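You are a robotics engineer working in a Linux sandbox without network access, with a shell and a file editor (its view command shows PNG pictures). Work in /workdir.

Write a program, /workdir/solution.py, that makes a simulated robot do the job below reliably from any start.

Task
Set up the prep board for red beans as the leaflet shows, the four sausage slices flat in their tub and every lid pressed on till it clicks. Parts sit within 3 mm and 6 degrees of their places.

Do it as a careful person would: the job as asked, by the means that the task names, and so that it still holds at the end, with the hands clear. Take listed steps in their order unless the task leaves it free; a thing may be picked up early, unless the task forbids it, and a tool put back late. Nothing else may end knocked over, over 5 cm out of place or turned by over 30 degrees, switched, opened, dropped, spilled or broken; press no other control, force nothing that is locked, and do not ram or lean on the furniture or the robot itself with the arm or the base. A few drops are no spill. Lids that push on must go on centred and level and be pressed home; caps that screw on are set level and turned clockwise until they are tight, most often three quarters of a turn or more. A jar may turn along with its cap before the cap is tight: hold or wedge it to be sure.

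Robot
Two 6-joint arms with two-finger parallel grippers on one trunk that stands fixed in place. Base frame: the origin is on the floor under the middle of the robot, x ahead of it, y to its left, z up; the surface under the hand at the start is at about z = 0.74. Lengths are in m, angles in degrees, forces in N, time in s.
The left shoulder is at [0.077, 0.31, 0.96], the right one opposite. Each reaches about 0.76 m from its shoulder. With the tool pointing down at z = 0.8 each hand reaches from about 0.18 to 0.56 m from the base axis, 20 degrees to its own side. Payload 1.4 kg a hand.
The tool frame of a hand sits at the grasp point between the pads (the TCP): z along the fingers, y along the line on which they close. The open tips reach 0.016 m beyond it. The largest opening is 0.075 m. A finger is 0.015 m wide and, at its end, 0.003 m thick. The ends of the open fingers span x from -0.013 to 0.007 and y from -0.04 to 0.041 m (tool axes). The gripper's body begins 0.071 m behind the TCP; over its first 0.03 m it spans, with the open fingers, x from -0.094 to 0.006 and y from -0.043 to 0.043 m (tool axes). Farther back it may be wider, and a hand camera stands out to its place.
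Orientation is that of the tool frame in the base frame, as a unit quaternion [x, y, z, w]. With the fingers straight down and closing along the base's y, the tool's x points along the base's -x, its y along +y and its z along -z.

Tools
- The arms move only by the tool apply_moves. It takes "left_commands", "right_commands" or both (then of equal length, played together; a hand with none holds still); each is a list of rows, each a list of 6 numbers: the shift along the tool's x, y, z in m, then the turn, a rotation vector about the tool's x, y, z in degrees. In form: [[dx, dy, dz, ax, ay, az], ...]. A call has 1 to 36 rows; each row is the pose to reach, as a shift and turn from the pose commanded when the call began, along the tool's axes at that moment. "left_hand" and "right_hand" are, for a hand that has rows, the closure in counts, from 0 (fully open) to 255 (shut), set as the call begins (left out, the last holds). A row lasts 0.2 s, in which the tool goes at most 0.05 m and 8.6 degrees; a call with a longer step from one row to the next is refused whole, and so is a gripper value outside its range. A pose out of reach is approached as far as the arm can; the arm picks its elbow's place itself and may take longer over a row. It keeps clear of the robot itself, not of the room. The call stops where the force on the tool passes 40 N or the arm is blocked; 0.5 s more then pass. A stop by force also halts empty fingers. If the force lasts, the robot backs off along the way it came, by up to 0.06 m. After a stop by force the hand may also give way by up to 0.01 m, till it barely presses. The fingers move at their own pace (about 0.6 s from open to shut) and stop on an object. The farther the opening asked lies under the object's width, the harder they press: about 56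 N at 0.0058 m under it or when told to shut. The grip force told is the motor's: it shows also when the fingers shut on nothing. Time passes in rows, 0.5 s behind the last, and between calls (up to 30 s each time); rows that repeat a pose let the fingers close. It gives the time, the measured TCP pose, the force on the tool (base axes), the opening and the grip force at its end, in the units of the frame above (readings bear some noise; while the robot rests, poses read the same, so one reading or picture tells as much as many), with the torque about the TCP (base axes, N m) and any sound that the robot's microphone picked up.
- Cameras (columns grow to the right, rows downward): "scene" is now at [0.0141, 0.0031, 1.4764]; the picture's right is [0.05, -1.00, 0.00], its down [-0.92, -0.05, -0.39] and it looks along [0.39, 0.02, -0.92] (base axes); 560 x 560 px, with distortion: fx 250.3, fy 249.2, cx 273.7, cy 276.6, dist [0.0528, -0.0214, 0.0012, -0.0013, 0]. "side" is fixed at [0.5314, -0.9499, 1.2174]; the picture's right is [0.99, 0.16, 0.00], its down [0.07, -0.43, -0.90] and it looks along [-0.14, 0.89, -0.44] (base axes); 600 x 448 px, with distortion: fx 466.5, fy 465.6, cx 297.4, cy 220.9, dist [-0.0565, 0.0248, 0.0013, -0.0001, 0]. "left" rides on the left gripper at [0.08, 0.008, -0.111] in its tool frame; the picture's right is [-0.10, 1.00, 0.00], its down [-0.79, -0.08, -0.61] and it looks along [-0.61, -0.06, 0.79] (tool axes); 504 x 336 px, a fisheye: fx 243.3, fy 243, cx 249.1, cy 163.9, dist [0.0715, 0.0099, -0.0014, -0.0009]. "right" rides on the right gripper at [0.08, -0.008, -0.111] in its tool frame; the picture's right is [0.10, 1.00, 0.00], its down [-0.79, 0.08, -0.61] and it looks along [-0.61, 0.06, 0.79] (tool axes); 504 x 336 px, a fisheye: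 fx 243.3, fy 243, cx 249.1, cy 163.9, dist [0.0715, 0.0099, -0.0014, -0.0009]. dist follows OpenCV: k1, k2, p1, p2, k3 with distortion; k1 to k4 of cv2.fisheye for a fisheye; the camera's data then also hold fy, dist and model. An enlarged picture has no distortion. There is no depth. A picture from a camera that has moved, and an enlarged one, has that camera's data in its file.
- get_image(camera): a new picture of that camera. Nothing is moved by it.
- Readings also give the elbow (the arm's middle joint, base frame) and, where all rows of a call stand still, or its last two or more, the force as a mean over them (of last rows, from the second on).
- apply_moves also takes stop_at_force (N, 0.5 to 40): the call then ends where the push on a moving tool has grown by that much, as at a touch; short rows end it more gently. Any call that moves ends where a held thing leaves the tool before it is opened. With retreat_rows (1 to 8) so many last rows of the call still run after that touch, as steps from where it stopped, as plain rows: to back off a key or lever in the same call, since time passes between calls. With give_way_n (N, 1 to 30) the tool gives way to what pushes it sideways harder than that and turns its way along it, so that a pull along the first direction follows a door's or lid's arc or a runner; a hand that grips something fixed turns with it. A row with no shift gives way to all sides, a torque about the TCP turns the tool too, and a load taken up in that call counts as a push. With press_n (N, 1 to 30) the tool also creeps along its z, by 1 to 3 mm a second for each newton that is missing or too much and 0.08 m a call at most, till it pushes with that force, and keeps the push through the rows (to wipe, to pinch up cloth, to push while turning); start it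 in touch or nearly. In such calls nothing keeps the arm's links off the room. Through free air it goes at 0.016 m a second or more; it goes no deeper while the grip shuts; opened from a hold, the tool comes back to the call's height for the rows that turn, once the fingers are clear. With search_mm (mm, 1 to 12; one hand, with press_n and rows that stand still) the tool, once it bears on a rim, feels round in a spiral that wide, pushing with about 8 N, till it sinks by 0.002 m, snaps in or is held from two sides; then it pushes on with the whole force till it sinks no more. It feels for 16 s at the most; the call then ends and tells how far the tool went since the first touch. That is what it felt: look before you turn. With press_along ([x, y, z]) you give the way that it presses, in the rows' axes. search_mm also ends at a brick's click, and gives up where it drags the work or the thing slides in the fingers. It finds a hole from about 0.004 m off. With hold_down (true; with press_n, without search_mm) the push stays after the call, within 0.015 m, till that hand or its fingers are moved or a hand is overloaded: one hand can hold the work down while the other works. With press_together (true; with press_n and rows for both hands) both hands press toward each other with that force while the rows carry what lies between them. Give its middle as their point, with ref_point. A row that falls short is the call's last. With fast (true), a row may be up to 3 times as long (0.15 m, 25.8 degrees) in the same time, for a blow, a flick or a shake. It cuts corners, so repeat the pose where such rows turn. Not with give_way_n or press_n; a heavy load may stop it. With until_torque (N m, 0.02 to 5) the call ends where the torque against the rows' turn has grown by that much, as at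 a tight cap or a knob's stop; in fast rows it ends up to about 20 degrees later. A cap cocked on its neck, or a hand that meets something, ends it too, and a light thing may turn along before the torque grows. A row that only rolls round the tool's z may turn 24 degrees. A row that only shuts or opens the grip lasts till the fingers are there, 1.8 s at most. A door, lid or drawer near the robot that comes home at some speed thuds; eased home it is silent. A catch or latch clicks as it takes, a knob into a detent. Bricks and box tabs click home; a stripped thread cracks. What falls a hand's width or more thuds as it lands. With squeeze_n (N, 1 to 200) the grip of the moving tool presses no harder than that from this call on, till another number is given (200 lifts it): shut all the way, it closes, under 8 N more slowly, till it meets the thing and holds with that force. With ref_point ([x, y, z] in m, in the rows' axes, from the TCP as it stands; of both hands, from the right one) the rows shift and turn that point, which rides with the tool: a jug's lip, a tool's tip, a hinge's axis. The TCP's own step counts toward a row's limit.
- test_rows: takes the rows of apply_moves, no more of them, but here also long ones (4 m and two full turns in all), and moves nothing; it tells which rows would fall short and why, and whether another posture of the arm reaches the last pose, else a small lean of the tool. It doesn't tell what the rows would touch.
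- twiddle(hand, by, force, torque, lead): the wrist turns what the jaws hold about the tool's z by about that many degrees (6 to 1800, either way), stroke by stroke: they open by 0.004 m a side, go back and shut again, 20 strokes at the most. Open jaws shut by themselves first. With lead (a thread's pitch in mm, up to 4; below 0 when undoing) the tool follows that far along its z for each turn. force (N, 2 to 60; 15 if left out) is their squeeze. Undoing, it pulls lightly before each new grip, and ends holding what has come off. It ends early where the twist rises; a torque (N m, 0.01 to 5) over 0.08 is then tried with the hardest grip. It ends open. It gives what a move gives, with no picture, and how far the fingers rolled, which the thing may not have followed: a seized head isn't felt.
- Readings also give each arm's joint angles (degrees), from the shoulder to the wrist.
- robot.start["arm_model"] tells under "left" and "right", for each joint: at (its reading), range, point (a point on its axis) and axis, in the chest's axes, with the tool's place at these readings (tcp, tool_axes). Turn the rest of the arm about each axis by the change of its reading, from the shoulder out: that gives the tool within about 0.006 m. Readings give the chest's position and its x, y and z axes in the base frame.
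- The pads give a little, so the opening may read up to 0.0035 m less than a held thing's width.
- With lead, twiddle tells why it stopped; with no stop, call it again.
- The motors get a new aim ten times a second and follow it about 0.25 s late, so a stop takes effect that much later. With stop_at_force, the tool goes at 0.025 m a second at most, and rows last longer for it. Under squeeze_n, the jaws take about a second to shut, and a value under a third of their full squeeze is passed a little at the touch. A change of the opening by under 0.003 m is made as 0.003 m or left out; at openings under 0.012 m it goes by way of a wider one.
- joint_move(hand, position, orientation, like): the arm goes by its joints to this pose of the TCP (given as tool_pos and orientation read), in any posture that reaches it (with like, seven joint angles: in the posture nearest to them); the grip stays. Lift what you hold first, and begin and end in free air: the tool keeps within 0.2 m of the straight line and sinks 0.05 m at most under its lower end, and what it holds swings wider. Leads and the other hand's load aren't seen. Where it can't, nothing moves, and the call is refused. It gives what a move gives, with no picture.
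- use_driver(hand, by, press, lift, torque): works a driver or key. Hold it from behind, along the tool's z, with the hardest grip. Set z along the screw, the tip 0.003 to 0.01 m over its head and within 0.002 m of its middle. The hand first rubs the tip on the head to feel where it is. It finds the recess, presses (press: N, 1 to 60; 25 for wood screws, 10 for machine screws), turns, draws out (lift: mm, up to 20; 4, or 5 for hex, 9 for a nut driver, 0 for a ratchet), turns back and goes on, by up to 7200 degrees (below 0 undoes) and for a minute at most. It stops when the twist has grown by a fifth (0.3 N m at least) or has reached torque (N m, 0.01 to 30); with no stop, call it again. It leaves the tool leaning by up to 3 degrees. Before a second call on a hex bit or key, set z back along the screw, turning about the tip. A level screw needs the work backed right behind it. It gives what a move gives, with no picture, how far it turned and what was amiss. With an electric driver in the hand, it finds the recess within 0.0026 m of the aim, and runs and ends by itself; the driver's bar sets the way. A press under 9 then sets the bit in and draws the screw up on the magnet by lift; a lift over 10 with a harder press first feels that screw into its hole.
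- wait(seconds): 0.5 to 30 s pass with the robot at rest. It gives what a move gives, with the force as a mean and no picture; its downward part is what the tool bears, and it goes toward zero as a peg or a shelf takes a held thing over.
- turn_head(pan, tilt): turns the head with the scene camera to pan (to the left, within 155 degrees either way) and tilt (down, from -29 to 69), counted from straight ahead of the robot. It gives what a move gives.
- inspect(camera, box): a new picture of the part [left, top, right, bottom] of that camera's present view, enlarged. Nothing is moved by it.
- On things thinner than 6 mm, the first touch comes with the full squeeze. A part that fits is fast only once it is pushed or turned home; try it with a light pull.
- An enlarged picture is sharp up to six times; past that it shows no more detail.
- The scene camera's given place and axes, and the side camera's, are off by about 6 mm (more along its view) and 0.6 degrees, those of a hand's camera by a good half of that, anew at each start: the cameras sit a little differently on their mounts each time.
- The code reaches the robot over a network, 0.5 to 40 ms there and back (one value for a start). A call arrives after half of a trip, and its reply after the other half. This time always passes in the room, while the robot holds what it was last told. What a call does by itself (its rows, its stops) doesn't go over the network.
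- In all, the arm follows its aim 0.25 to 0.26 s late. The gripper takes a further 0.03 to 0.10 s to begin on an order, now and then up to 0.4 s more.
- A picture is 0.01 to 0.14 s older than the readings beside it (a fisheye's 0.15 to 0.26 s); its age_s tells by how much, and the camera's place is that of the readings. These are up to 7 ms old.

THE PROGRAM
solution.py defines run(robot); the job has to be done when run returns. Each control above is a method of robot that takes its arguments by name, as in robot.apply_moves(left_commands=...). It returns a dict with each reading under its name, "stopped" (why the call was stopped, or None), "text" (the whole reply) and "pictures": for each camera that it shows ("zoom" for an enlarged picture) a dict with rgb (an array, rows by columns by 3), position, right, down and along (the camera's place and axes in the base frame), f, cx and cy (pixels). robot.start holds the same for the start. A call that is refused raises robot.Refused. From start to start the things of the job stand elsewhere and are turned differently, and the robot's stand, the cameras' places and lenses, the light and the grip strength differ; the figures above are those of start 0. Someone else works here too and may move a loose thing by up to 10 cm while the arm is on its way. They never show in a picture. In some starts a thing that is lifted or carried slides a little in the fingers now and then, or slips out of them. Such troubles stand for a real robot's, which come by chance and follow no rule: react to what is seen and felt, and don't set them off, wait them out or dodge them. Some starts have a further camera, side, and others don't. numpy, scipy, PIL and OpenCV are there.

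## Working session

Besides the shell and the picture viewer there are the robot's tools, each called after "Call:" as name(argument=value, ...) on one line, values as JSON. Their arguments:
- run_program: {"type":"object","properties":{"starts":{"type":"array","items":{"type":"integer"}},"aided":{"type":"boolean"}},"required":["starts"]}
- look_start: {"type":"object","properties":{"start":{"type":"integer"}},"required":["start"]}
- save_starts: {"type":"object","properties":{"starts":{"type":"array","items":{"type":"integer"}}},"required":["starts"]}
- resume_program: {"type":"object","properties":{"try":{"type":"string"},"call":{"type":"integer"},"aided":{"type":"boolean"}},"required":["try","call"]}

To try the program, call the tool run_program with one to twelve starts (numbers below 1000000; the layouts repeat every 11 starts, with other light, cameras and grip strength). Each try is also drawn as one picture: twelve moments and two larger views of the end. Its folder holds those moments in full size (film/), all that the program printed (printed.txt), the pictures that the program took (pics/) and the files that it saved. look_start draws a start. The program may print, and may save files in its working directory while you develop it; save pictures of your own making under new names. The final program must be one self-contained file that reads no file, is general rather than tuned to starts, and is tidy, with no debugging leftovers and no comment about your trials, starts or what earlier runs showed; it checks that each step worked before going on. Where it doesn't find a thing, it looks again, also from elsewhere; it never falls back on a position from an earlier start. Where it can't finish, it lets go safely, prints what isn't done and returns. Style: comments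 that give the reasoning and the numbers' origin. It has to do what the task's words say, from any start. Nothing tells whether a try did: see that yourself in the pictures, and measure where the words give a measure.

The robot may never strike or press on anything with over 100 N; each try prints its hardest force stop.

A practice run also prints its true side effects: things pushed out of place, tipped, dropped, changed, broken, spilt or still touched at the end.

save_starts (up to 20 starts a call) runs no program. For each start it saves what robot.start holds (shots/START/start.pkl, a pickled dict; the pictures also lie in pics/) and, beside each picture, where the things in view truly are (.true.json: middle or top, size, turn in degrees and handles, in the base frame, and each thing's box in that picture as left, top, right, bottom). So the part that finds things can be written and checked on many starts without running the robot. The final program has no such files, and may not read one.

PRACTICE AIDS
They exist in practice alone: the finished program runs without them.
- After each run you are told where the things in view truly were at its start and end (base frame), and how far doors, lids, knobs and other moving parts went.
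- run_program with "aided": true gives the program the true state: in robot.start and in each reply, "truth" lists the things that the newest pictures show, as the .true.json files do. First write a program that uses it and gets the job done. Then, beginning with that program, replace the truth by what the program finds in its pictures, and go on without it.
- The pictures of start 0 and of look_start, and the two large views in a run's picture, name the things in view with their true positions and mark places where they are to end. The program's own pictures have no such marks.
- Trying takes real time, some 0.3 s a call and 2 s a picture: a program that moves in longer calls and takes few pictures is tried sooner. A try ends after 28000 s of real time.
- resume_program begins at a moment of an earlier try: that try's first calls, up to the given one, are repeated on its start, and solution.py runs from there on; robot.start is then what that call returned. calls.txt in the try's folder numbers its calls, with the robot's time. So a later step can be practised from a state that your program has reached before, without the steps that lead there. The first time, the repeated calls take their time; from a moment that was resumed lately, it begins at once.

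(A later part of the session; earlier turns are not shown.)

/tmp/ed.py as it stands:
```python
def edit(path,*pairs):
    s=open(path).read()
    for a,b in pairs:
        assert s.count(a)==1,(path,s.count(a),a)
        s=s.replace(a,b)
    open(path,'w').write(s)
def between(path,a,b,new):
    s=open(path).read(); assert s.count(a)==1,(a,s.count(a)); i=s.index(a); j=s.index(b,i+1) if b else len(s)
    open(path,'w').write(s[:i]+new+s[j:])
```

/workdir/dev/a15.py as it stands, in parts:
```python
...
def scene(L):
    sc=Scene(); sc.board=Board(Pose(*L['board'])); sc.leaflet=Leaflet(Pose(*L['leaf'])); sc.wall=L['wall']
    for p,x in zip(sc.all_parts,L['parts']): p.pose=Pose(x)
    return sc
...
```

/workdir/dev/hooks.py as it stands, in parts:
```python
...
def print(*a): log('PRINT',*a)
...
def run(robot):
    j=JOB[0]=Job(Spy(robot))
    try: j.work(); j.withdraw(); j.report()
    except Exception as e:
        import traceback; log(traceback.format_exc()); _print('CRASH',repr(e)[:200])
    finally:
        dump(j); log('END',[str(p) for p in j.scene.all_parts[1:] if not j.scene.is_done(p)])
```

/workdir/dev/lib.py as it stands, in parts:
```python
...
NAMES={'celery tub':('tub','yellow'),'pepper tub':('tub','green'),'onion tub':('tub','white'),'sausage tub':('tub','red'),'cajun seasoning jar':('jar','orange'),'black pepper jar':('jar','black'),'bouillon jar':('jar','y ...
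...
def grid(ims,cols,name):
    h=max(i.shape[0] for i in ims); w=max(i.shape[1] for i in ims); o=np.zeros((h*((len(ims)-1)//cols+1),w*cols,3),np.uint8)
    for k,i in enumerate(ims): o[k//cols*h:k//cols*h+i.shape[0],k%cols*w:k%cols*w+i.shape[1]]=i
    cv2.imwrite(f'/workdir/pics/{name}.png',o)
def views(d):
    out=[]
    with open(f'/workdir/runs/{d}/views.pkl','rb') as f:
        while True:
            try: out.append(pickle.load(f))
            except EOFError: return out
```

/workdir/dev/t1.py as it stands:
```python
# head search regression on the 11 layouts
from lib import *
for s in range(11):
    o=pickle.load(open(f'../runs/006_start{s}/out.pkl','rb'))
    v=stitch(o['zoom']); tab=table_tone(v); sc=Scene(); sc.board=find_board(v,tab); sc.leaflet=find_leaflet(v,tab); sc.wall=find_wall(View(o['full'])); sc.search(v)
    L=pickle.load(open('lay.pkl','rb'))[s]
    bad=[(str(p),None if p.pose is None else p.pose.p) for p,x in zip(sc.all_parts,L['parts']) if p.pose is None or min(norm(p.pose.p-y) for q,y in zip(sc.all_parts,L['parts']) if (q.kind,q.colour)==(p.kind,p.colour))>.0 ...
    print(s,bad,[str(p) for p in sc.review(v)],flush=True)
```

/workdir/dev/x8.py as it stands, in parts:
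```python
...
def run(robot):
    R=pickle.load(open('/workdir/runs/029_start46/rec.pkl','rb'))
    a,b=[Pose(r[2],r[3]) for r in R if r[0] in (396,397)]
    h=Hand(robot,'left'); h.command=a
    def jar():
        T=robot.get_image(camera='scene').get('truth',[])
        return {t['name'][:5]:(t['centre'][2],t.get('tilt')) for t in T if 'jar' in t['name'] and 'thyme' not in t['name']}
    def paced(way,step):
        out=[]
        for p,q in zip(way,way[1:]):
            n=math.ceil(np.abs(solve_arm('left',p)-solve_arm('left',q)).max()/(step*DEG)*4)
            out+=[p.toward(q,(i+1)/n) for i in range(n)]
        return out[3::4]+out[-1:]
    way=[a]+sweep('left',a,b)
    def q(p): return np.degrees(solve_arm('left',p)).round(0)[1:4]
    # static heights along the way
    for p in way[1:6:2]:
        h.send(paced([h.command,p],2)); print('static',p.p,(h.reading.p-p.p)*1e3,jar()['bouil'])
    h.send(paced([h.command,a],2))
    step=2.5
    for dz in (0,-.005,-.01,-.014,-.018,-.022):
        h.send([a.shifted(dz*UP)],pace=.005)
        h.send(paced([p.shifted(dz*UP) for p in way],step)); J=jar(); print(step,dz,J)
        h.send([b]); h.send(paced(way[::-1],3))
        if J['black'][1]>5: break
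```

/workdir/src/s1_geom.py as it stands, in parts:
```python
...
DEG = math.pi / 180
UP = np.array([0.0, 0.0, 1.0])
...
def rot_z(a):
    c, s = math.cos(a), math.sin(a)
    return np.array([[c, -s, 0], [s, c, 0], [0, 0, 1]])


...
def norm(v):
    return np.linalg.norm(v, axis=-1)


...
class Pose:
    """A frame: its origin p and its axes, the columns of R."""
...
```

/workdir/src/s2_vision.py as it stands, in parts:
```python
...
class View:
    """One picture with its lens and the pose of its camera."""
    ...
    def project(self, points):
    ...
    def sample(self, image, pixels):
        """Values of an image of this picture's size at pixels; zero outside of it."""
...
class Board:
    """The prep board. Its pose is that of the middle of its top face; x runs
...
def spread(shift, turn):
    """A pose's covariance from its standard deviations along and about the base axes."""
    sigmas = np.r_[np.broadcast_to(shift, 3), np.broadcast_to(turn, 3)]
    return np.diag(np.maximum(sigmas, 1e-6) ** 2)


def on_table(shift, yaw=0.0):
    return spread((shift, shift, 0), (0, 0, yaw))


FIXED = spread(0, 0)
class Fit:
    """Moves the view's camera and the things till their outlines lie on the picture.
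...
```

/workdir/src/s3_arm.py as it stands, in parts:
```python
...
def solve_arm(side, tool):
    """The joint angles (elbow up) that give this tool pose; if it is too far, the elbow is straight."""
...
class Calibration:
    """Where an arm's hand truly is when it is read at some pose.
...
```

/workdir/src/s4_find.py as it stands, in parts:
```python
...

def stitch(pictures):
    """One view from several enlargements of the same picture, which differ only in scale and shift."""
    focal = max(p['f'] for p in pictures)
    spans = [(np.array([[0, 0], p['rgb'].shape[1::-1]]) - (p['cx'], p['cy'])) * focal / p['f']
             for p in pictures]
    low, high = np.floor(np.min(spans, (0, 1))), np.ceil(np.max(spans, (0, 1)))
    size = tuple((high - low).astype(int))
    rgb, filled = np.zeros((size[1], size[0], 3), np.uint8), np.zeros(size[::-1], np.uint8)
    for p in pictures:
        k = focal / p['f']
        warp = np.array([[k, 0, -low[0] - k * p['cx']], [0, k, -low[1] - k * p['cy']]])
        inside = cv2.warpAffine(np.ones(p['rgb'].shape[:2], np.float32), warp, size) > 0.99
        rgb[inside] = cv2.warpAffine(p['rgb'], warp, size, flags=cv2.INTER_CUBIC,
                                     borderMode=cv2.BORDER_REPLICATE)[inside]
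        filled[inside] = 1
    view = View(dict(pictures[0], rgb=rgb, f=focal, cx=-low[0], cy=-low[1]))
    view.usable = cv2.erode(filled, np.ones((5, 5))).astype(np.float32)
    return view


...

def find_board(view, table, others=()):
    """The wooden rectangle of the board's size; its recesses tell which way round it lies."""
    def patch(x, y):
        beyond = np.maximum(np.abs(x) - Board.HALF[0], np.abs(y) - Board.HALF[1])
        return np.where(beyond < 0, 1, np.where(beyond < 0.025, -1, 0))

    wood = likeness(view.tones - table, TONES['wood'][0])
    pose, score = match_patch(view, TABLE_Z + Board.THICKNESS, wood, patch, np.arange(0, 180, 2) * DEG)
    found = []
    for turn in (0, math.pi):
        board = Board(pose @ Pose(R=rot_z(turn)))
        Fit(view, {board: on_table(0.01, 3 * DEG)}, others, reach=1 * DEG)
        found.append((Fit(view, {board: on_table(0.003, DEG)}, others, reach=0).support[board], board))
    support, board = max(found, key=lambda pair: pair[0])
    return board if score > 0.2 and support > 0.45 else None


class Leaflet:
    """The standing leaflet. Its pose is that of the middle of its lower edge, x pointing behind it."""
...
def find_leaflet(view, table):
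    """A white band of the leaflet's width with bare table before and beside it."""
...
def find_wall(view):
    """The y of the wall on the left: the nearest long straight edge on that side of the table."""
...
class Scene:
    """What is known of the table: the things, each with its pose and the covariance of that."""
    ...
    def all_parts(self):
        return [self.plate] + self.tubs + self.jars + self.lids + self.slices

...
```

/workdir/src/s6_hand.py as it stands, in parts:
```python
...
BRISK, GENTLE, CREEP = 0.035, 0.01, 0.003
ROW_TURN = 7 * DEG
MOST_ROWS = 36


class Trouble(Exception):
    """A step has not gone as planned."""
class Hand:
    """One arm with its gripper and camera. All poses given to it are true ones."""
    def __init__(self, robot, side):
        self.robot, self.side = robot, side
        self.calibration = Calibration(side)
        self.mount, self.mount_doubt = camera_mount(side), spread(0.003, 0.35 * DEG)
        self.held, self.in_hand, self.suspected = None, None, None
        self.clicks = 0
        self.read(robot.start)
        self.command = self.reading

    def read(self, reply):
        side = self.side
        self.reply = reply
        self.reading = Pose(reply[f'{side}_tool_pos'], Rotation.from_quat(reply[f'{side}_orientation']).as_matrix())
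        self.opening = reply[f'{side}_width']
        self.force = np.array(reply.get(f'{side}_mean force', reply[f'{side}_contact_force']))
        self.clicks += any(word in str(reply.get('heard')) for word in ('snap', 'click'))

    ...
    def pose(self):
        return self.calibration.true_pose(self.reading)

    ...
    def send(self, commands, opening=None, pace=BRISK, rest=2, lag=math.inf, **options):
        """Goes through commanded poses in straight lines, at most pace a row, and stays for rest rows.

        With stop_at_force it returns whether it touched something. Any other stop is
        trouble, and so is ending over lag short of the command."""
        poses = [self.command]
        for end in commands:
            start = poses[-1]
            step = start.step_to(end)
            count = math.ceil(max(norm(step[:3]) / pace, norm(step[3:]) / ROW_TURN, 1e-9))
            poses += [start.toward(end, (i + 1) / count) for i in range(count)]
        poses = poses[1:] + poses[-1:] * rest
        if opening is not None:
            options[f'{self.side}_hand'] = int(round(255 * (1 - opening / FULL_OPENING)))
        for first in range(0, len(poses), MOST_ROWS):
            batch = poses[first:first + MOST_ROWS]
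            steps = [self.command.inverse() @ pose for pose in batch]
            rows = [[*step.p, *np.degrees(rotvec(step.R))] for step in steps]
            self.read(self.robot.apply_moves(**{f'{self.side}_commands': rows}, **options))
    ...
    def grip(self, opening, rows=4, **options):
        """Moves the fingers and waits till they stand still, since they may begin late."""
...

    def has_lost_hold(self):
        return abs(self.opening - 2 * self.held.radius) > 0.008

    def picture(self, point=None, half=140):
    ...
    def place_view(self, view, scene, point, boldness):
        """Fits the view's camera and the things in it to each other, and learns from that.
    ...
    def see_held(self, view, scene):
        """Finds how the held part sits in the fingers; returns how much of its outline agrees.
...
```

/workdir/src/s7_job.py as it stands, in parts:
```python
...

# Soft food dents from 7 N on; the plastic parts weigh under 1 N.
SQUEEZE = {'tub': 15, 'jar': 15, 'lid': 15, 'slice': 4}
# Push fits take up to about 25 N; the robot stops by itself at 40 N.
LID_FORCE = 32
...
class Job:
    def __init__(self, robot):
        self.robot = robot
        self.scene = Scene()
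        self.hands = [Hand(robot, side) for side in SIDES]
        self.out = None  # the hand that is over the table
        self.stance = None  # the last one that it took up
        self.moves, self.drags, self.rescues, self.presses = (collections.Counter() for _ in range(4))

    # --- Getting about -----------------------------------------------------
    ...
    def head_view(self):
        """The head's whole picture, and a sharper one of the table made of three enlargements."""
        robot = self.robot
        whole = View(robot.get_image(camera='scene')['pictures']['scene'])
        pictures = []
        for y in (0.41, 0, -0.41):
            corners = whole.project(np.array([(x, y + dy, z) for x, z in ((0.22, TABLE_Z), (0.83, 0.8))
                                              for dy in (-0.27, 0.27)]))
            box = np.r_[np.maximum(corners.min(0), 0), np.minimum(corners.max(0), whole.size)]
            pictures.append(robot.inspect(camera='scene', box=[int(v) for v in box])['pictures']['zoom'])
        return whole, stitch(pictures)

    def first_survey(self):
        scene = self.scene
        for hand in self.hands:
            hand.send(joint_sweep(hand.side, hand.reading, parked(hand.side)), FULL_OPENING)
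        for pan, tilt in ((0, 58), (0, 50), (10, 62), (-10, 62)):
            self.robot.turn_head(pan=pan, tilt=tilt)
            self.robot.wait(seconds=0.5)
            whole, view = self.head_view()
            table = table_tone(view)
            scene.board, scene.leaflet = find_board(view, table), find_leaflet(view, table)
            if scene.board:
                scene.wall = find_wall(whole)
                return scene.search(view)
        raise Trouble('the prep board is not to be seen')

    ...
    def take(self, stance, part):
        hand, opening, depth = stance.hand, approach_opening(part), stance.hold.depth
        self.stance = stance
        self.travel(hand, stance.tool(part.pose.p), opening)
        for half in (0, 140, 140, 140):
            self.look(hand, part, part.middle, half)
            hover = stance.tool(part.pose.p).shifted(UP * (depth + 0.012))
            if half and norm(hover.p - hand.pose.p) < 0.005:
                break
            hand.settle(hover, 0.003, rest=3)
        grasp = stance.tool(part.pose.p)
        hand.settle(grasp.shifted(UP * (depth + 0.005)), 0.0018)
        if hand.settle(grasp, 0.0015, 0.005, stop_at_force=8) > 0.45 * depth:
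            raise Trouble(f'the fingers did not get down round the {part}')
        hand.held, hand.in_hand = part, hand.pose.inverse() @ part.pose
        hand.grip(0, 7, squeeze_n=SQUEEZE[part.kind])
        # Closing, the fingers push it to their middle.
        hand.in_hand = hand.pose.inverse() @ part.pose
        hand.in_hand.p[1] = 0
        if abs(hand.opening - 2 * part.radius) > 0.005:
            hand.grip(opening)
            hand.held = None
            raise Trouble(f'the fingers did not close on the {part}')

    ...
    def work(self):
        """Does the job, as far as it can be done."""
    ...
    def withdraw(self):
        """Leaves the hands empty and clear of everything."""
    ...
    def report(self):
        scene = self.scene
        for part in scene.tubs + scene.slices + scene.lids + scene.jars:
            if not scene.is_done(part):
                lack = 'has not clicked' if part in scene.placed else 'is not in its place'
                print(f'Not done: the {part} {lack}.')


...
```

```bash
cd /workdir; rm -rf src_bak3; cp -r src src_bak3; cd dev; cat > e5.py <<'E'
from ed import *
edit('../src/s4_find.py',
('''def stitch(pictures):''','''def stitch(pictures, pose=None):'''),
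('''cx=-low[0], cy=-low[1]))''','''cx=-low[0], cy=-low[1]), pose)'''),
('''def find_board(view, table, others=()):
    """The wooden rectangle of the board's size; its recesses tell which way round it lies."""''',
'''def find_board(view, table, camera_doubt=FIXED):
    """The wooden rectangle of the board's size; its recesses tell which way round it lies.

    That size is known, so it also corrects the view's camera, as far as that is in doubt."""'''),
('''    found = []
    for turn in (0, math.pi):
        board = Board(pose @ Pose(R=rot_z(turn)))
        Fit(view, {board: on_table(0.01, 3 * DEG)}, others, reach=1 * DEG)
        found.append((Fit(view, {board: on_table(0.003, DEG)}, others, reach=0).support[board], board))
    support, board = max(found, key=lambda pair: pair[0])
    return board if score > 0.2 and support > 0.45 else None
''','''    found, camera = [], view.pose
    for turn in (0, math.pi):
        board, view.pose = Board(pose @ Pose(R=rot_z(turn))), camera
        for reach in (DEG, 0):
            fit = Fit(view, {board: on_table(0.03, 3 * DEG)}, (), camera_doubt, reach)
        found.append((fit.support[board], board, view.pose))
    support, board, corrected = max(found, key=lambda option: option[0])
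    good = score > 0.2 and support > 0.5
    view.pose = corrected if good else camera
    return board if good else None
'''))
edit('../src/s7_job.py',
('''        self.stance = None  # the last one that it took up
''','''        self.stance = None  # the last one that it took up
        self.eye = None  # the head camera's true pose
'''),
('''['pictures']['scene'])
''','''['pictures']['scene'], self.eye)
'''),
('stitch(pictures)','stitch(pictures, self.eye)'),
('''            scene.board, scene.leaflet = find_board(view, table), find_leaflet(view, table)
            if scene.board:
                scene.wall = find_wall(whole)
''','''            # The head camera's stated pose is worst along its line of sight.
            scene.board = find_board(view, table, spread((0.006, 0.006, 0.012), 0.5 * DEG))
            if scene.board:
                self.eye = whole.pose = view.pose
                scene.leaflet, scene.wall = find_leaflet(view, table), find_wall(whole)
'''),
('''# Soft food dents from 7 N on; the plastic parts weigh under 1 N.
SQUEEZE = {'tub': 15, 'jar': 15, 'lid': 15, 'slice': 4}
''',''),
('''        hand.grip(0, 7, squeeze_n=SQUEEZE[part.kind])
''','''        gripped = hand.pinch(2 * part.radius) if part.kind == 'slice' else hand.clamp(2 * part.radius)
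'''),
('''        if abs(hand.opening - 2 * part.radius) > 0.005:
''','''        if not gripped:
'''))
edit('../src/s6_hand.py',
('''ROW_TURN = 7 * DEG
''','''ROW_TURN = 7 * DEG
# Joints that turn fast trail unevenly, so that the hand dips by centimetres. Near the
# table they keep to a pace at which it dips by 5 mm at most: heights, and turns per row.
JOINT_PACE = (0.92, 1.05), (2.5 * DEG, 7 * DEG)
'''),
('''            count = math.ceil(max(norm(step[:3]) / pace, norm(step[3:]) / ROW_TURN, 1e-9))
''','''            bend = np.abs(solve_arm(self.side, end) - solve_arm(self.side, start))[1:4].max()
            count = math.ceil(max(norm(step[:3]) / pace, norm(step[3:]) / ROW_TURN, 1e-9,
                                  bend / np.interp(min(start.p[2], end.p[2]), *JOINT_PACE)))
'''),
('''        self.opening = reply[f'{side}_width']
''','''        self.opening, self.grip_force = reply[f'{side}_width'], reply[f'{side}_grip_force']
'''),
('''        self.clicks = 0
''','''        self.held_width, self.clicks = 0.0, 0
'''),
('''    def has_lost_hold(self):
        return abs(self.opening - 2 * self.held.radius) > 0.008
''','''    def clamp(self, width):
        """Grips a hard part, which weighs under 1 N; returns whether it has this width."""
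        self.grip(0, 7, squeeze_n=15)
        self.held_width = self.opening
        return abs(self.opening - width) < 0.005

    def pinch(self, width):
        """Grips soft food, which dents from 7 N on; returns whether it is held.

        Shutting under a limit overshoots that at the touch, so the fingers go to an opening
        instead: the food gives 1 mm for 2 N. Small changes go by way of a wider opening."""
        for opening in width - np.arange(0.002, 0.012, 0.001):
            self.grip(opening, 7, squeeze_n=4)
            if self.grip_force > 2.2:
                break
            self.grip(opening + 0.005)
        self.held_width = self.opening
        return self.grip_force > 2.2 and self.opening < width + 0.003

    def has_lost_hold(self):
        return abs(self.opening - self.held_width) > 0.006 or self.grip_force < 1
'''))
edit('hooks.py',('''    try: j.work(); j.withdraw(); j.report()
''','''    try:
        try: j.work()
        except Trouble as t: print('Giving up',t)
        j.withdraw(); j.report()
'''))
E
python3 e5.py; ./mk.sh ../src/s*.py hooks.py; cat mk.sh; python3 t1.py; grep -h " g=" ../runs/029_start4[0-6]/log.txt | awk '/w=0.0(5[23]|59|60|35)/' | grep -o "g=[0-9.]*" | cut -c3- | sort -n | awk '{a[NR]=$1}END{print a[1],a[int(NR*.01)],a[int(NR*.05)],a[int(NR*.1)],a[int(NR*.5)],a[NR]}'
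```

```text
#!/bin/bash
cd /workdir/dev && cat "$@" > ../solution.py
0 [] []
1 [] []
2 [] []
3 [] []
4 [] []
5 [] []
6 [] []
7 [] []
8 [] []
9 [] []
10 [] []
0.0 3.3 4.1 5.1 11.9 17.9
```

```bash
cd /workdir/dev; cat >> lib.py <<'E'
def restore(st,fit=True):
    """hand, view, scene of a logged hand view"""
    sc=Scene()
    for p,s in zip(sc.all_parts,st['parts']):
        if s is not None: p.pose=Pose(s[0],s[1]); p.doubt=s[2]
    sc.board=Board(Pose(*st['board'][:2])); sc.leaflet=st['leaflet'] and Leaflet(Pose(*st['leaflet'])); sc.wall=st['wall']
    h=Hand.__new__(Hand); h.side=st['side']; h.calibration=c=Calibration(h.side); c.state,c.doubt=st['cal'][0].copy(),st['cal'][1].copy(); c.last_view=Pose(*st['cal'][2:])
    h.reading=Pose(*st['reading']); h.mount=Pose(*st['mount']); h.mount_doubt=st['mount_doubt']; h.opening=st['opening']; h.suspected=None
    h.held=None if st['held'] is None else sc.all_parts[st['held']]; h.in_hand=st['in_hand'] and Pose(*st['in_hand'])
    L=st['lens']; v=View(dict(rgb=cv2.imdecode(st['png'],1),f=L['focal'][0],fy=L['focal'][1],cx=L['centre'][0],cy=L['centre'][1],model=L['model'],dist=L['dist'],position=[0,0,0],right=[1,0,0],down=[0,1,0],along=[0,0,1]))
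    f=None
    if fit:
        f=h.place_view(v,sc,st['point'],8)
        if h.held: h.see_held(v,sc)
    return h,v,sc,f
def load(f):
    d=json.load(open(f[:-4]+'.json')); d['rgb']=cv2.imread(f)[...,::-1].copy(); return d
TNAME={v:k for k,v in NAMES.items()}
def true_entry(st,part):
    c=[t for t in st['truth'] if t['name']==TNAME.get((part.kind,part.colour))]
    return min(c,key=lambda t:norm(np.array(t['centre'])-part.middle)) if c else None
E
cat > b2.py <<'E'
from lib import *
ims=[]
for d in ('029_start11','029_start41','029_start42','029_start46','029_start16'):
    V=views(d); done=set()
    for st in V:
        if st['held'] is not None or st['lens']['model']=='fisheye': continue
        sc=Scene(); idx=[i for i,p in enumerate(sc.all_parts) if p.kind=='jar' and st['parts'][i] is not None and norm(st['parts'][i][0]+[0,0,.028]-st['point'])<.01]
        if not idx or idx[0] in done: continue
        done.add(idx[0]); h,v,sc,f=restore(st); j=sc.all_parts[idx[0]]; t=true_entry(st,j)
        if not t: continue
        a,z=np.meshgrid(np.arange(-180,180,1.)*DEG+t['yaw']*DEG-math.pi/2,np.arange(.058,-.002,-.0004))
        n=np.stack([np.cos(a),np.sin(a),0*a],-1); P=j.pose.p+n*.018+UP*z[...,None]
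        im=v.sample(v.rgb,v.project(P))*(((v.pose.p-P)*n).sum(-1)>0)[...,None]
        im=np.ascontiguousarray(im[...,::-1]); cv2.putText(im,d[-2:],(2,14),0,.5,(255,255,0),1); im[:4,::30]=255; im[::25,:4]=255
        ims.append(im)
grid(ims,4,'a')
E
python3 b2.py
```

```text
(no output)
```

View /workdir/pics/a.png

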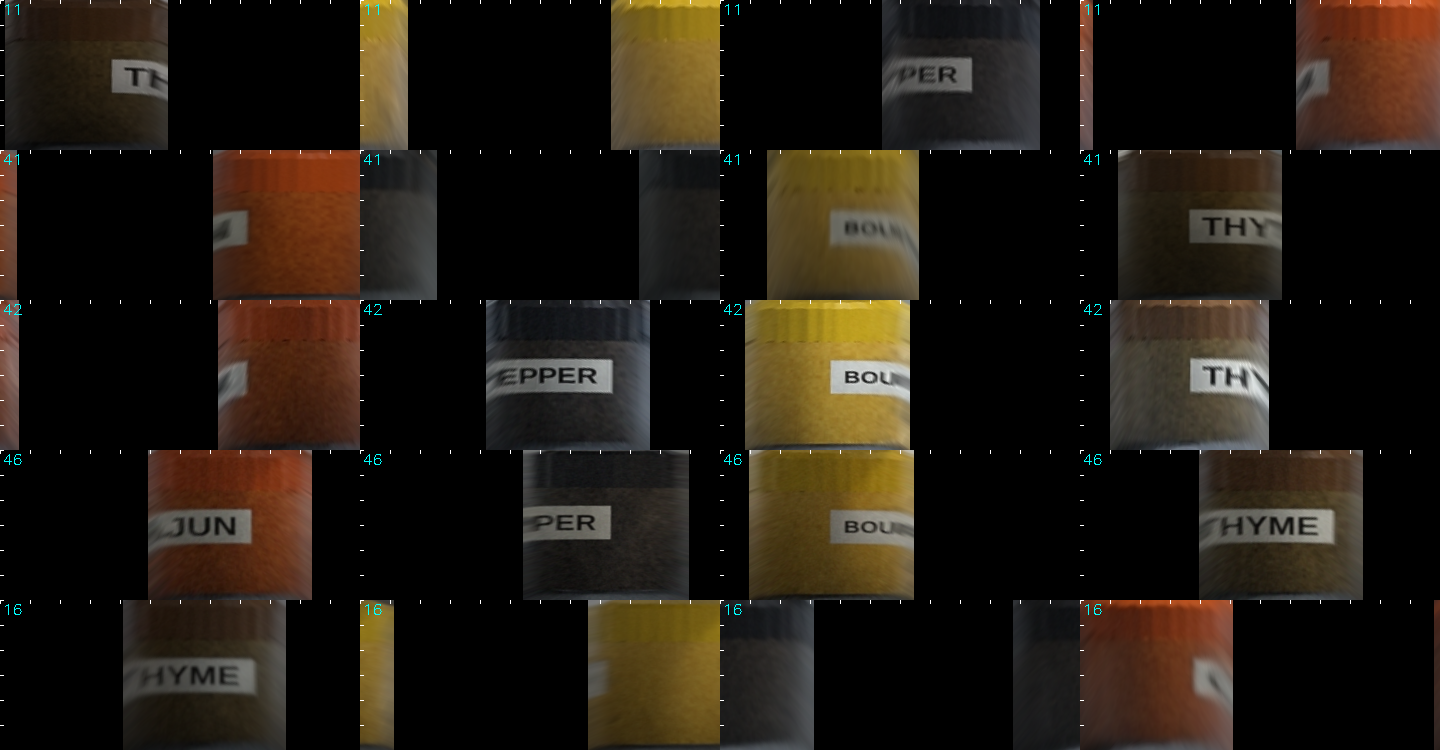

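Call:
run_program(starts=[43,45,46,47,48,50], aided=true)

```text
start 43: the program ran to its end; ended at 1151 s after 559 calls; force stops 0; side effects: pb slice broken; pb slice broken; picture: runs/032_start43/film.png
truly, at the start (base frame, m): prep board middle [0.509, 0.085, 0.751], turned -88.0 degrees; celery tub middle [0.7, 0.426, 0.77], turned 104.0 degrees; pepper tub middle [0.361, 0.311, 0.77], turned -113.0 degrees; onion tub middle [0.65, 0.196, 0.77], turned -100.0 degrees; sausage tub middle [0.593, 0.529, 0.77], turned -93.0 degrees; cajun seasoning jar middle [0.726, 0.521, 0.768], turned -44.0 degrees; black pepper jar middle [0.499, 0.333, 0.768], turned 87.0 degrees; bouillon jar middle [0.606, 0.375, 0.768], turned -6.0 degrees; thyme jar middle [0.494, 0.497, 0.768], turned 91.0 degrees; thick sausage slice middle [0.496, -0.301, 0.746], turned 7.0 degrees; thick sausage slice middle [0.366, 0.076, 0.746], turned -150.0 degrees; thick sausage slice middle [0.419, -0.144, 0.746], turned -47.0 degrees; thick sausage slice middle [0.294, 0.109, 0.746], turned -83.0 degrees; tub lid middle [0.657, -0.123, 0.747], turned 29.0 degrees; tub lid middle [0.642, -0.389, 0.747], turned -145.0 degrees; tub lid middle [0.38, -0.378, 0.747], turned -17.0 degrees
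truly, at the end (base frame, m): prep board middle [0.509, 0.085, 0.751], turned -88.0 degrees; celery tub middle [0.547, 0.207, 0.778], turned 62.0 degrees; pepper tub middle [0.55, 0.127, 0.778], turned -174.0 degrees; onion tub middle [0.553, 0.047, 0.778], turned -157.0 degrees; sausage tub middle [0.556, -0.033, 0.778], turned -169.0 degrees; cajun seasoning jar middle [0.47, 0.204, 0.776], turned -87.0 degrees; black pepper jar middle [0.472, 0.123, 0.776], turned 90.0 degrees; bouillon jar middle [0.474, 0.044, 0.776], turned -16.0 degrees; thyme jar middle [0.477, -0.036, 0.776], turned 58.0 degrees; thick sausage slice middle [0.553, -0.034, 0.796], turned 96.0 degrees; thick sausage slice middle [0.557, -0.032, 0.758], turned -150.0 degrees; thick sausage slice middle [0.557, -0.033, 0.771], turned 12.0 degrees; thick sausage slice middle [0.558, -0.033, 0.783], turned -37.0 degrees; tub lid middle [0.547, 0.207, 0.807], turned 82.0 degrees; tub lid middle [0.55, 0.127, 0.807], turned -79.0 degrees; tub lid middle [0.553, 0.047, 0.807], turned 21.0 degrees

start 45: the program ran to its end; ended at 832 s after 423 calls; force stops 0; side effects: pb slice broken; pb slice broken; picture: runs/032_start45/film.png
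truly, at the start (base frame, m): prep board middle [0.567, 0.129, 0.751], turned -90.0 degrees; celery tub middle [0.423, 0.383, 0.77], turned 139.0 degrees; pepper tub middle [0.387, 0.503, 0.77], turned 14.0 degrees; onion tub middle [0.686, 0.367, 0.77], turned -16.0 degrees; sausage tub middle [0.373, 0.243, 0.77], turned 48.0 degrees; cajun seasoning jar middle [0.47, 0.537, 0.768], turned 66.0 degrees; black pepper jar middle [0.503, 0.392, 0.768], turned 152.0 degrees; bouillon jar middle [0.5, 0.46, 0.768], turned -15.0 degrees; thyme jar middle [0.688, 0.041, 0.768], turned -123.0 degrees; thick sausage slice middle [0.337, 0.139, 0.746], turned 9.0 degrees; thick sausage slice middle [0.694, 0.161, 0.746], turned 26.0 degrees; thick sausage slice middle [0.356, -0.111, 0.746], turned 60.0 degrees; thick sausage slice middle [0.429, -0.405, 0.746], turned 142.0 degrees; tub lid middle [0.675, -0.1, 0.747], turned 106.0 degrees; tub lid middle [0.685, -0.248, 0.747], turned -145.0 degrees; tub lid middle [0.791, -0.362, 0.747], turned 68.0 degrees
truly, at the end (base frame, m): prep board middle [0.567, 0.129, 0.751], turned -90.0 degrees; celery tub middle [0.608, 0.249, 0.778], turned 121.0 degrees; pepper tub middle [0.608, 0.169, 0.778], turned -52.0 degrees; onion tub middle [0.609, 0.09, 0.778], turned -83.0 degrees; sausage tub middle [0.609, 0.009, 0.778], turned 62.0 degrees; cajun seasoning jar middle [0.47, 0.537, 0.768], turned 66.0 degrees; black pepper jar middle [0.503, 0.392, 0.768], turned 152.0 degrees; bouillon jar middle [0.5, 0.46, 0.768], turned -15.0 degrees; thyme jar middle [0.688, 0.041, 0.768], turned -123.0 degrees; thick sausage slice middle [0.61, 0.007, 0.758], turned 51.0 degrees; thick sausage slice middle [0.389, 0.079, 0.746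], turned 15.0 degrees; thick sausage slice middle [0.609, 0.006, 0.783], turned 88.0 degrees; thick sausage slice middle [0.609, 0.008, 0.771], turned -76.0 degrees; tub lid middle [0.675, -0.1, 0.747], turned 106.0 degrees; tub lid middle [0.685, -0.248, 0.747], turned -145.0 degrees; tub lid middle [0.724, -0.356, 0.747], turned 68.0 degrees

start 46: the program ran to its end; ended at 1392 s after 702 calls; force stops 0; side effects: pb slice broken; pb slice broken; picture: runs/032_start46/film.png
truly, at the start (base frame, m): prep board middle [0.431, -0.012, 0.751], turned -176.0 degrees; celery tub middle [0.343, 0.364, 0.77], turned 56.0 degrees; pepper tub middle [0.366, 0.14, 0.77], turned -16.0 degrees; onion tub middle [0.707, 0.389, 0.77], turned -75.0 degrees; sausage tub middle [0.49, 0.407, 0.77], turned -149.0 degrees; cajun seasoning jar middle [0.476, 0.198, 0.768], turned -157.0 degrees; black pepper jar middle [0.76, 0.238, 0.768], turned -154.0 degrees; bouillon jar middle [0.668, 0.069, 0.768], turned -45.0 degrees; thyme jar middle [0.639, 0.278, 0.768], turned -116.0 degrees; thick sausage slice middle [0.516, -0.517, 0.746], turned 40.0 degrees; thick sausage slice middle [0.664, -0.119, 0.746], turned 72.0 degrees; thick sausage slice middle [0.617, -0.29, 0.746], turned 154.0 degrees; thick sausage slice middle [0.304, -0.309, 0.746], turned 83.0 degrees; tub lid middle [0.563, -0.445, 0.747], turned 89.0 degrees; tub lid middle [0.735, -0.446, 0.747], turned -49.0 degrees; tub lid middle [0.393, -0.471, 0.747], turned 68.0 degrees
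truly, at the end (base frame, m): prep board middle [0.431, -0.012, 0.751], turned -176.0 degrees; celery tub middle [0.554, -0.045, 0.778], turned -41.0 degrees; pepper tub middle [0.453, -0.028, 0.792], turned -45.0 degrees; onion tub middle [0.394, -0.056, 0.778], turned -139.0 degrees; sausage tub middle [0.315, -0.061, 0.778], turned -164.0 degrees; cajun seasoning jar middle [0.549, 0.033, 0.776], turned 155.0 degrees; black pepper jar middle [0.469, 0.027, 0.776], turned 166.0 degrees; bouillon jar middle [0.388, 0.022, 0.776], turned -65.0 degrees; thyme jar middle [0.309, 0.017, 0.776], turned -173.0 degrees; thick sausage slice middle [0.31, -0.065, 0.796], turned 108.0 degrees; thick sausage slice middle [0.31, -0.063, 0.758], turned 99.0 degrees; thick sausage slice middle [0.313, -0.061, 0.783], turned -174.0 degrees; thick sausage slice middle [0.315, -0.061, 0.771], turned 69.0 degrees; tub lid middle [0.554, -0.045, 0.807], turned 132.0 degrees; tub lid middle [0.699, -0.441, 0.747], turned -50.0 degrees; tub lid middle [0.394, -0.056, 0.807], turned 122.0 degrees

start 47: the program ran to its end; ended at 1434 s after 710 calls; force stops 0; side effects: none; picture: runs/032_start47/film.png
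truly, at the start (base frame, m): prep board middle [0.449, -0.002, 0.751], turned 6.0 degrees; celery tub middle [0.694, 0.233, 0.77], turned 101.0 degrees; pepper tub middle [0.363, 0.323, 0.77], turned 133.0 degrees; onion tub middle [0.664, 0.383, 0.77], turned 155.0 degrees; sausage tub middle [0.462, 0.158, 0.77], turned -29.0 degrees; cajun seasoning jar middle [0.511, 0.308, 0.768], turned 41.0 degrees; black pepper jar middle [0.692, 0.145, 0.768], turned -93.0 degrees; bouillon jar middle [0.459, 0.495, 0.768], turned -171.0 degrees; thyme jar middle [0.364, 0.194, 0.768], turned 41.0 degrees; thick sausage slice middle [0.553, -0.261, 0.75], turned -85.0 degrees; thick sausage slice middle [0.585, -0.352, 0.746], turned -8.0 degrees; thick sausage slice middle [0.39, -0.283, 0.746], turned -80.0 degrees; thick sausage slice middle [0.673, -0.024, 0.746], turned -40.0 degrees; tub lid middle [0.674, -0.238, 0.747], turned 115.0 degrees; tub lid middle [0.751, -0.393, 0.747], turned 78.0 degrees; tub lid middle [0.444, -0.392, 0.747], turned 35.0 degrees
truly, at the end (base frame, m): prep board middle [0.449, -0.002, 0.751], turned 6.0 degrees; celery tub middle [0.325, 0.028, 0.778], turned 62.0 degrees; pepper tub middle [0.405, 0.036, 0.778], turned 112.0 degrees; onion tub middle [0.484, 0.044, 0.778], turned 125.0 degrees; sausage tub middle [0.565, 0.051, 0.778], turned -36.0 degrees; cajun seasoning jar middle [0.333, -0.049, 0.776], turned -12.0 degrees; black pepper jar middle [0.413, -0.042, 0.776], turned -63.0 degrees; bouillon jar middle [0.492, -0.033, 0.776], turned 136.0 degrees; thyme jar middle [0.396, 0.228, 0.758], turned -43.0 degrees; thick sausage slice middle [0.566, 0.05, 0.783], turned -46.0 degrees; thick sausage slice middle [0.561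, -0.405, 0.759], turned -123.0 degrees; thick sausage slice middle [0.565, 0.051, 0.758], turned -98.0 degrees; thick sausage slice middle [0.566, 0.052, 0.771], turned -39.0 degrees; tub lid middle [0.325, 0.028, 0.807], turned 150.0 degrees; tub lid middle [0.405, 0.036, 0.807], turned 106.0 degrees; tub lid middle [0.484, 0.044, 0.807], turned 57.0 degrees

start 48: the program ran to its end; ended at 1277 s after 623 calls; force stops 0; side effects: pb slice broken; pb slice broken; picture: runs/032_start48/film.png
truly, at the start (base frame, m): prep board middle [0.457, -0.002, 0.751], turned -6.0 degrees; celery tub middle [0.506, 0.371, 0.77], turned -66.0 degrees; pepper tub middle [0.374, 0.214, 0.77], turned 59.0 degrees; onion tub middle [0.615, 0.158, 0.77], turned -8.0 degrees; sausage tub middle [0.724, 0.371, 0.77], turned -94.0 degrees; cajun seasoning jar middle [0.527, 0.173, 0.768], turned -42.0 degrees; black pepper jar middle [0.512, 0.477, 0.768], turned 98.0 degrees; bouillon jar middle [0.291, 0.268, 0.768], turned -121.0 degrees; thyme jar middle [0.641, 0.364, 0.768], turned -57.0 degrees; thick sausage slice middle [0.465, -0.4, 0.746], turned 6.0 degrees; thick sausage slice middle [0.647, -0.153, 0.746], turned -140.0 degrees; thick sausage slice middle [0.384, -0.144, 0.746], turned 126.0 degrees; thick sausage slice middle [0.536, -0.243, 0.75], turned 87.0 degrees; tub lid middle [0.282, -0.265, 0.747], turned -134.0 degrees; tub lid middle [0.676, -0.396, 0.747], turned -102.0 degrees; tub lid middle [0.734, -0.506, 0.747], turned 86.0 degrees
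truly, at the end (base frame, m): prep board middle [0.457, -0.002, 0.751], turned -6.0 degrees; celery tub middle [0.341, 0.052, 0.778], turned -77.0 degrees; pepper tub middle [0.42, 0.044, 0.778], turned 68.0 degrees; onion tub middle [0.5, 0.036, 0.778], turned -31.0 degrees; sausage tub middle [0.581, 0.029, 0.778], turned -107.0 degrees; cajun seasoning jar middle [0.334, -0.025, 0.776], turned -78.0 degrees; black pepper jar middle [0.414, -0.033, 0.776], turned 52.0 degrees; bouillon jar middle [0.493, -0.041, 0.776], turned -102.0 degrees; thyme jar middle [0.573, -0.049, 0.776], turned -64.0 degrees; thick sausage slice middle [0.58, 0.029, 0.758], turned 43.0 degrees; thick sausage slice middle [0.583, 0.029, 0.771], turned -142.0 degrees; thick sausage slice middle [0.542, 0.295, 0.746], turned -120.0 degrees; thick sausage slice middle [0.582, 0.03, 0.783], turned 112.0 degrees; tub lid middle [0.341, 0.052, 0.807], turned 167.0 degrees; tub lid middle [0.42, 0.044, 0.807], turned -80.0 degrees; tub lid middle [0.5, 0.036, 0.807], turned 125.0 degrees

start 50: the program ran to its end; ended at 1183 s after 586 calls; force stops 0; side effects: pb slice broken; pb slice broken; picture: runs/032_start50/film.png
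truly, at the start (base frame, m): prep board middle [0.516, -0.118, 0.751], turned -89.0 degrees; celery tub middle [0.595, 0.295, 0.77], turned -165.0 degrees; pepper tub middle [0.412, 0.343, 0.77], turned -20.0 degrees; onion tub middle [0.505, 0.123, 0.77], turned -128.0 degrees; sausage tub middle [0.367, 0.144, 0.77], turned 83.0 degrees; cajun seasoning jar middle [0.682, 0.12, 0.768], turned 19.0 degrees; black pepper jar middle [0.727, 0.255, 0.768], turned 12.0 degrees; bouillon jar middle [0.64, -0.052, 0.768], turned 109.0 degrees; thyme jar middle [0.356, 0.034, 0.768], turned -19.0 degrees; thick sausage slice middle [0.364, -0.515, 0.746], turned 147.0 degrees; thick sausage slice middle [0.314, -0.176, 0.746], turned -150.0 degrees; thick sausage slice middle [0.601, -0.327, 0.746], turned -169.0 degrees; thick sausage slice middle [0.255, -0.303, 0.746], turned -113.0 degrees; tub lid middle [0.332, -0.254, 0.747], turned 10.0 degrees; tub lid middle [0.613, -0.468, 0.747], turned 44.0 degrees; tub lid middle [0.482, -0.523, 0.747], turned 89.0 degrees
truly, at the end (base frame, m): prep board middle [0.516, -0.118, 0.751], turned -89.0 degrees; celery tub middle [0.557, 0.004, 0.778], turned 144.0 degrees; pepper tub middle [0.558, -0.077, 0.778], turned -74.0 degrees; onion tub middle [0.559, -0.157, 0.778], turned -126.0 degrees; sausage tub middle [0.56, -0.237, 0.778], turned 97.0 degrees; cajun seasoning jar middle [0.479, 0.002, 0.776], turned -2.0 degrees; black pepper jar middle [0.479, -0.077, 0.776], turned 3.0 degrees; bouillon jar middle [0.48, -0.159, 0.776], turned 105.0 degrees; thyme jar middle [0.482, -0.237, 0.776], turned -59.0 degrees; thick sausage slice middle [0.559, -0.237, 0.771], turned -177.0 degrees; thick sausage slice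 middle [0.56, -0.237, 0.796], turned 152.0 degrees; thick sausage slice middle [0.561, -0.237, 0.758], turned -118.0 degrees; thick sausage slice middle [0.558, -0.236, 0.783], turned 94.0 degrees; tub lid middle [0.557, 0.004, 0.807], turned -18.0 degrees; tub lid middle [0.558, -0.077, 0.807], turned 125.0 degrees; tub lid middle [0.559, -0.157, 0.807], turned 173.0 degrees
```

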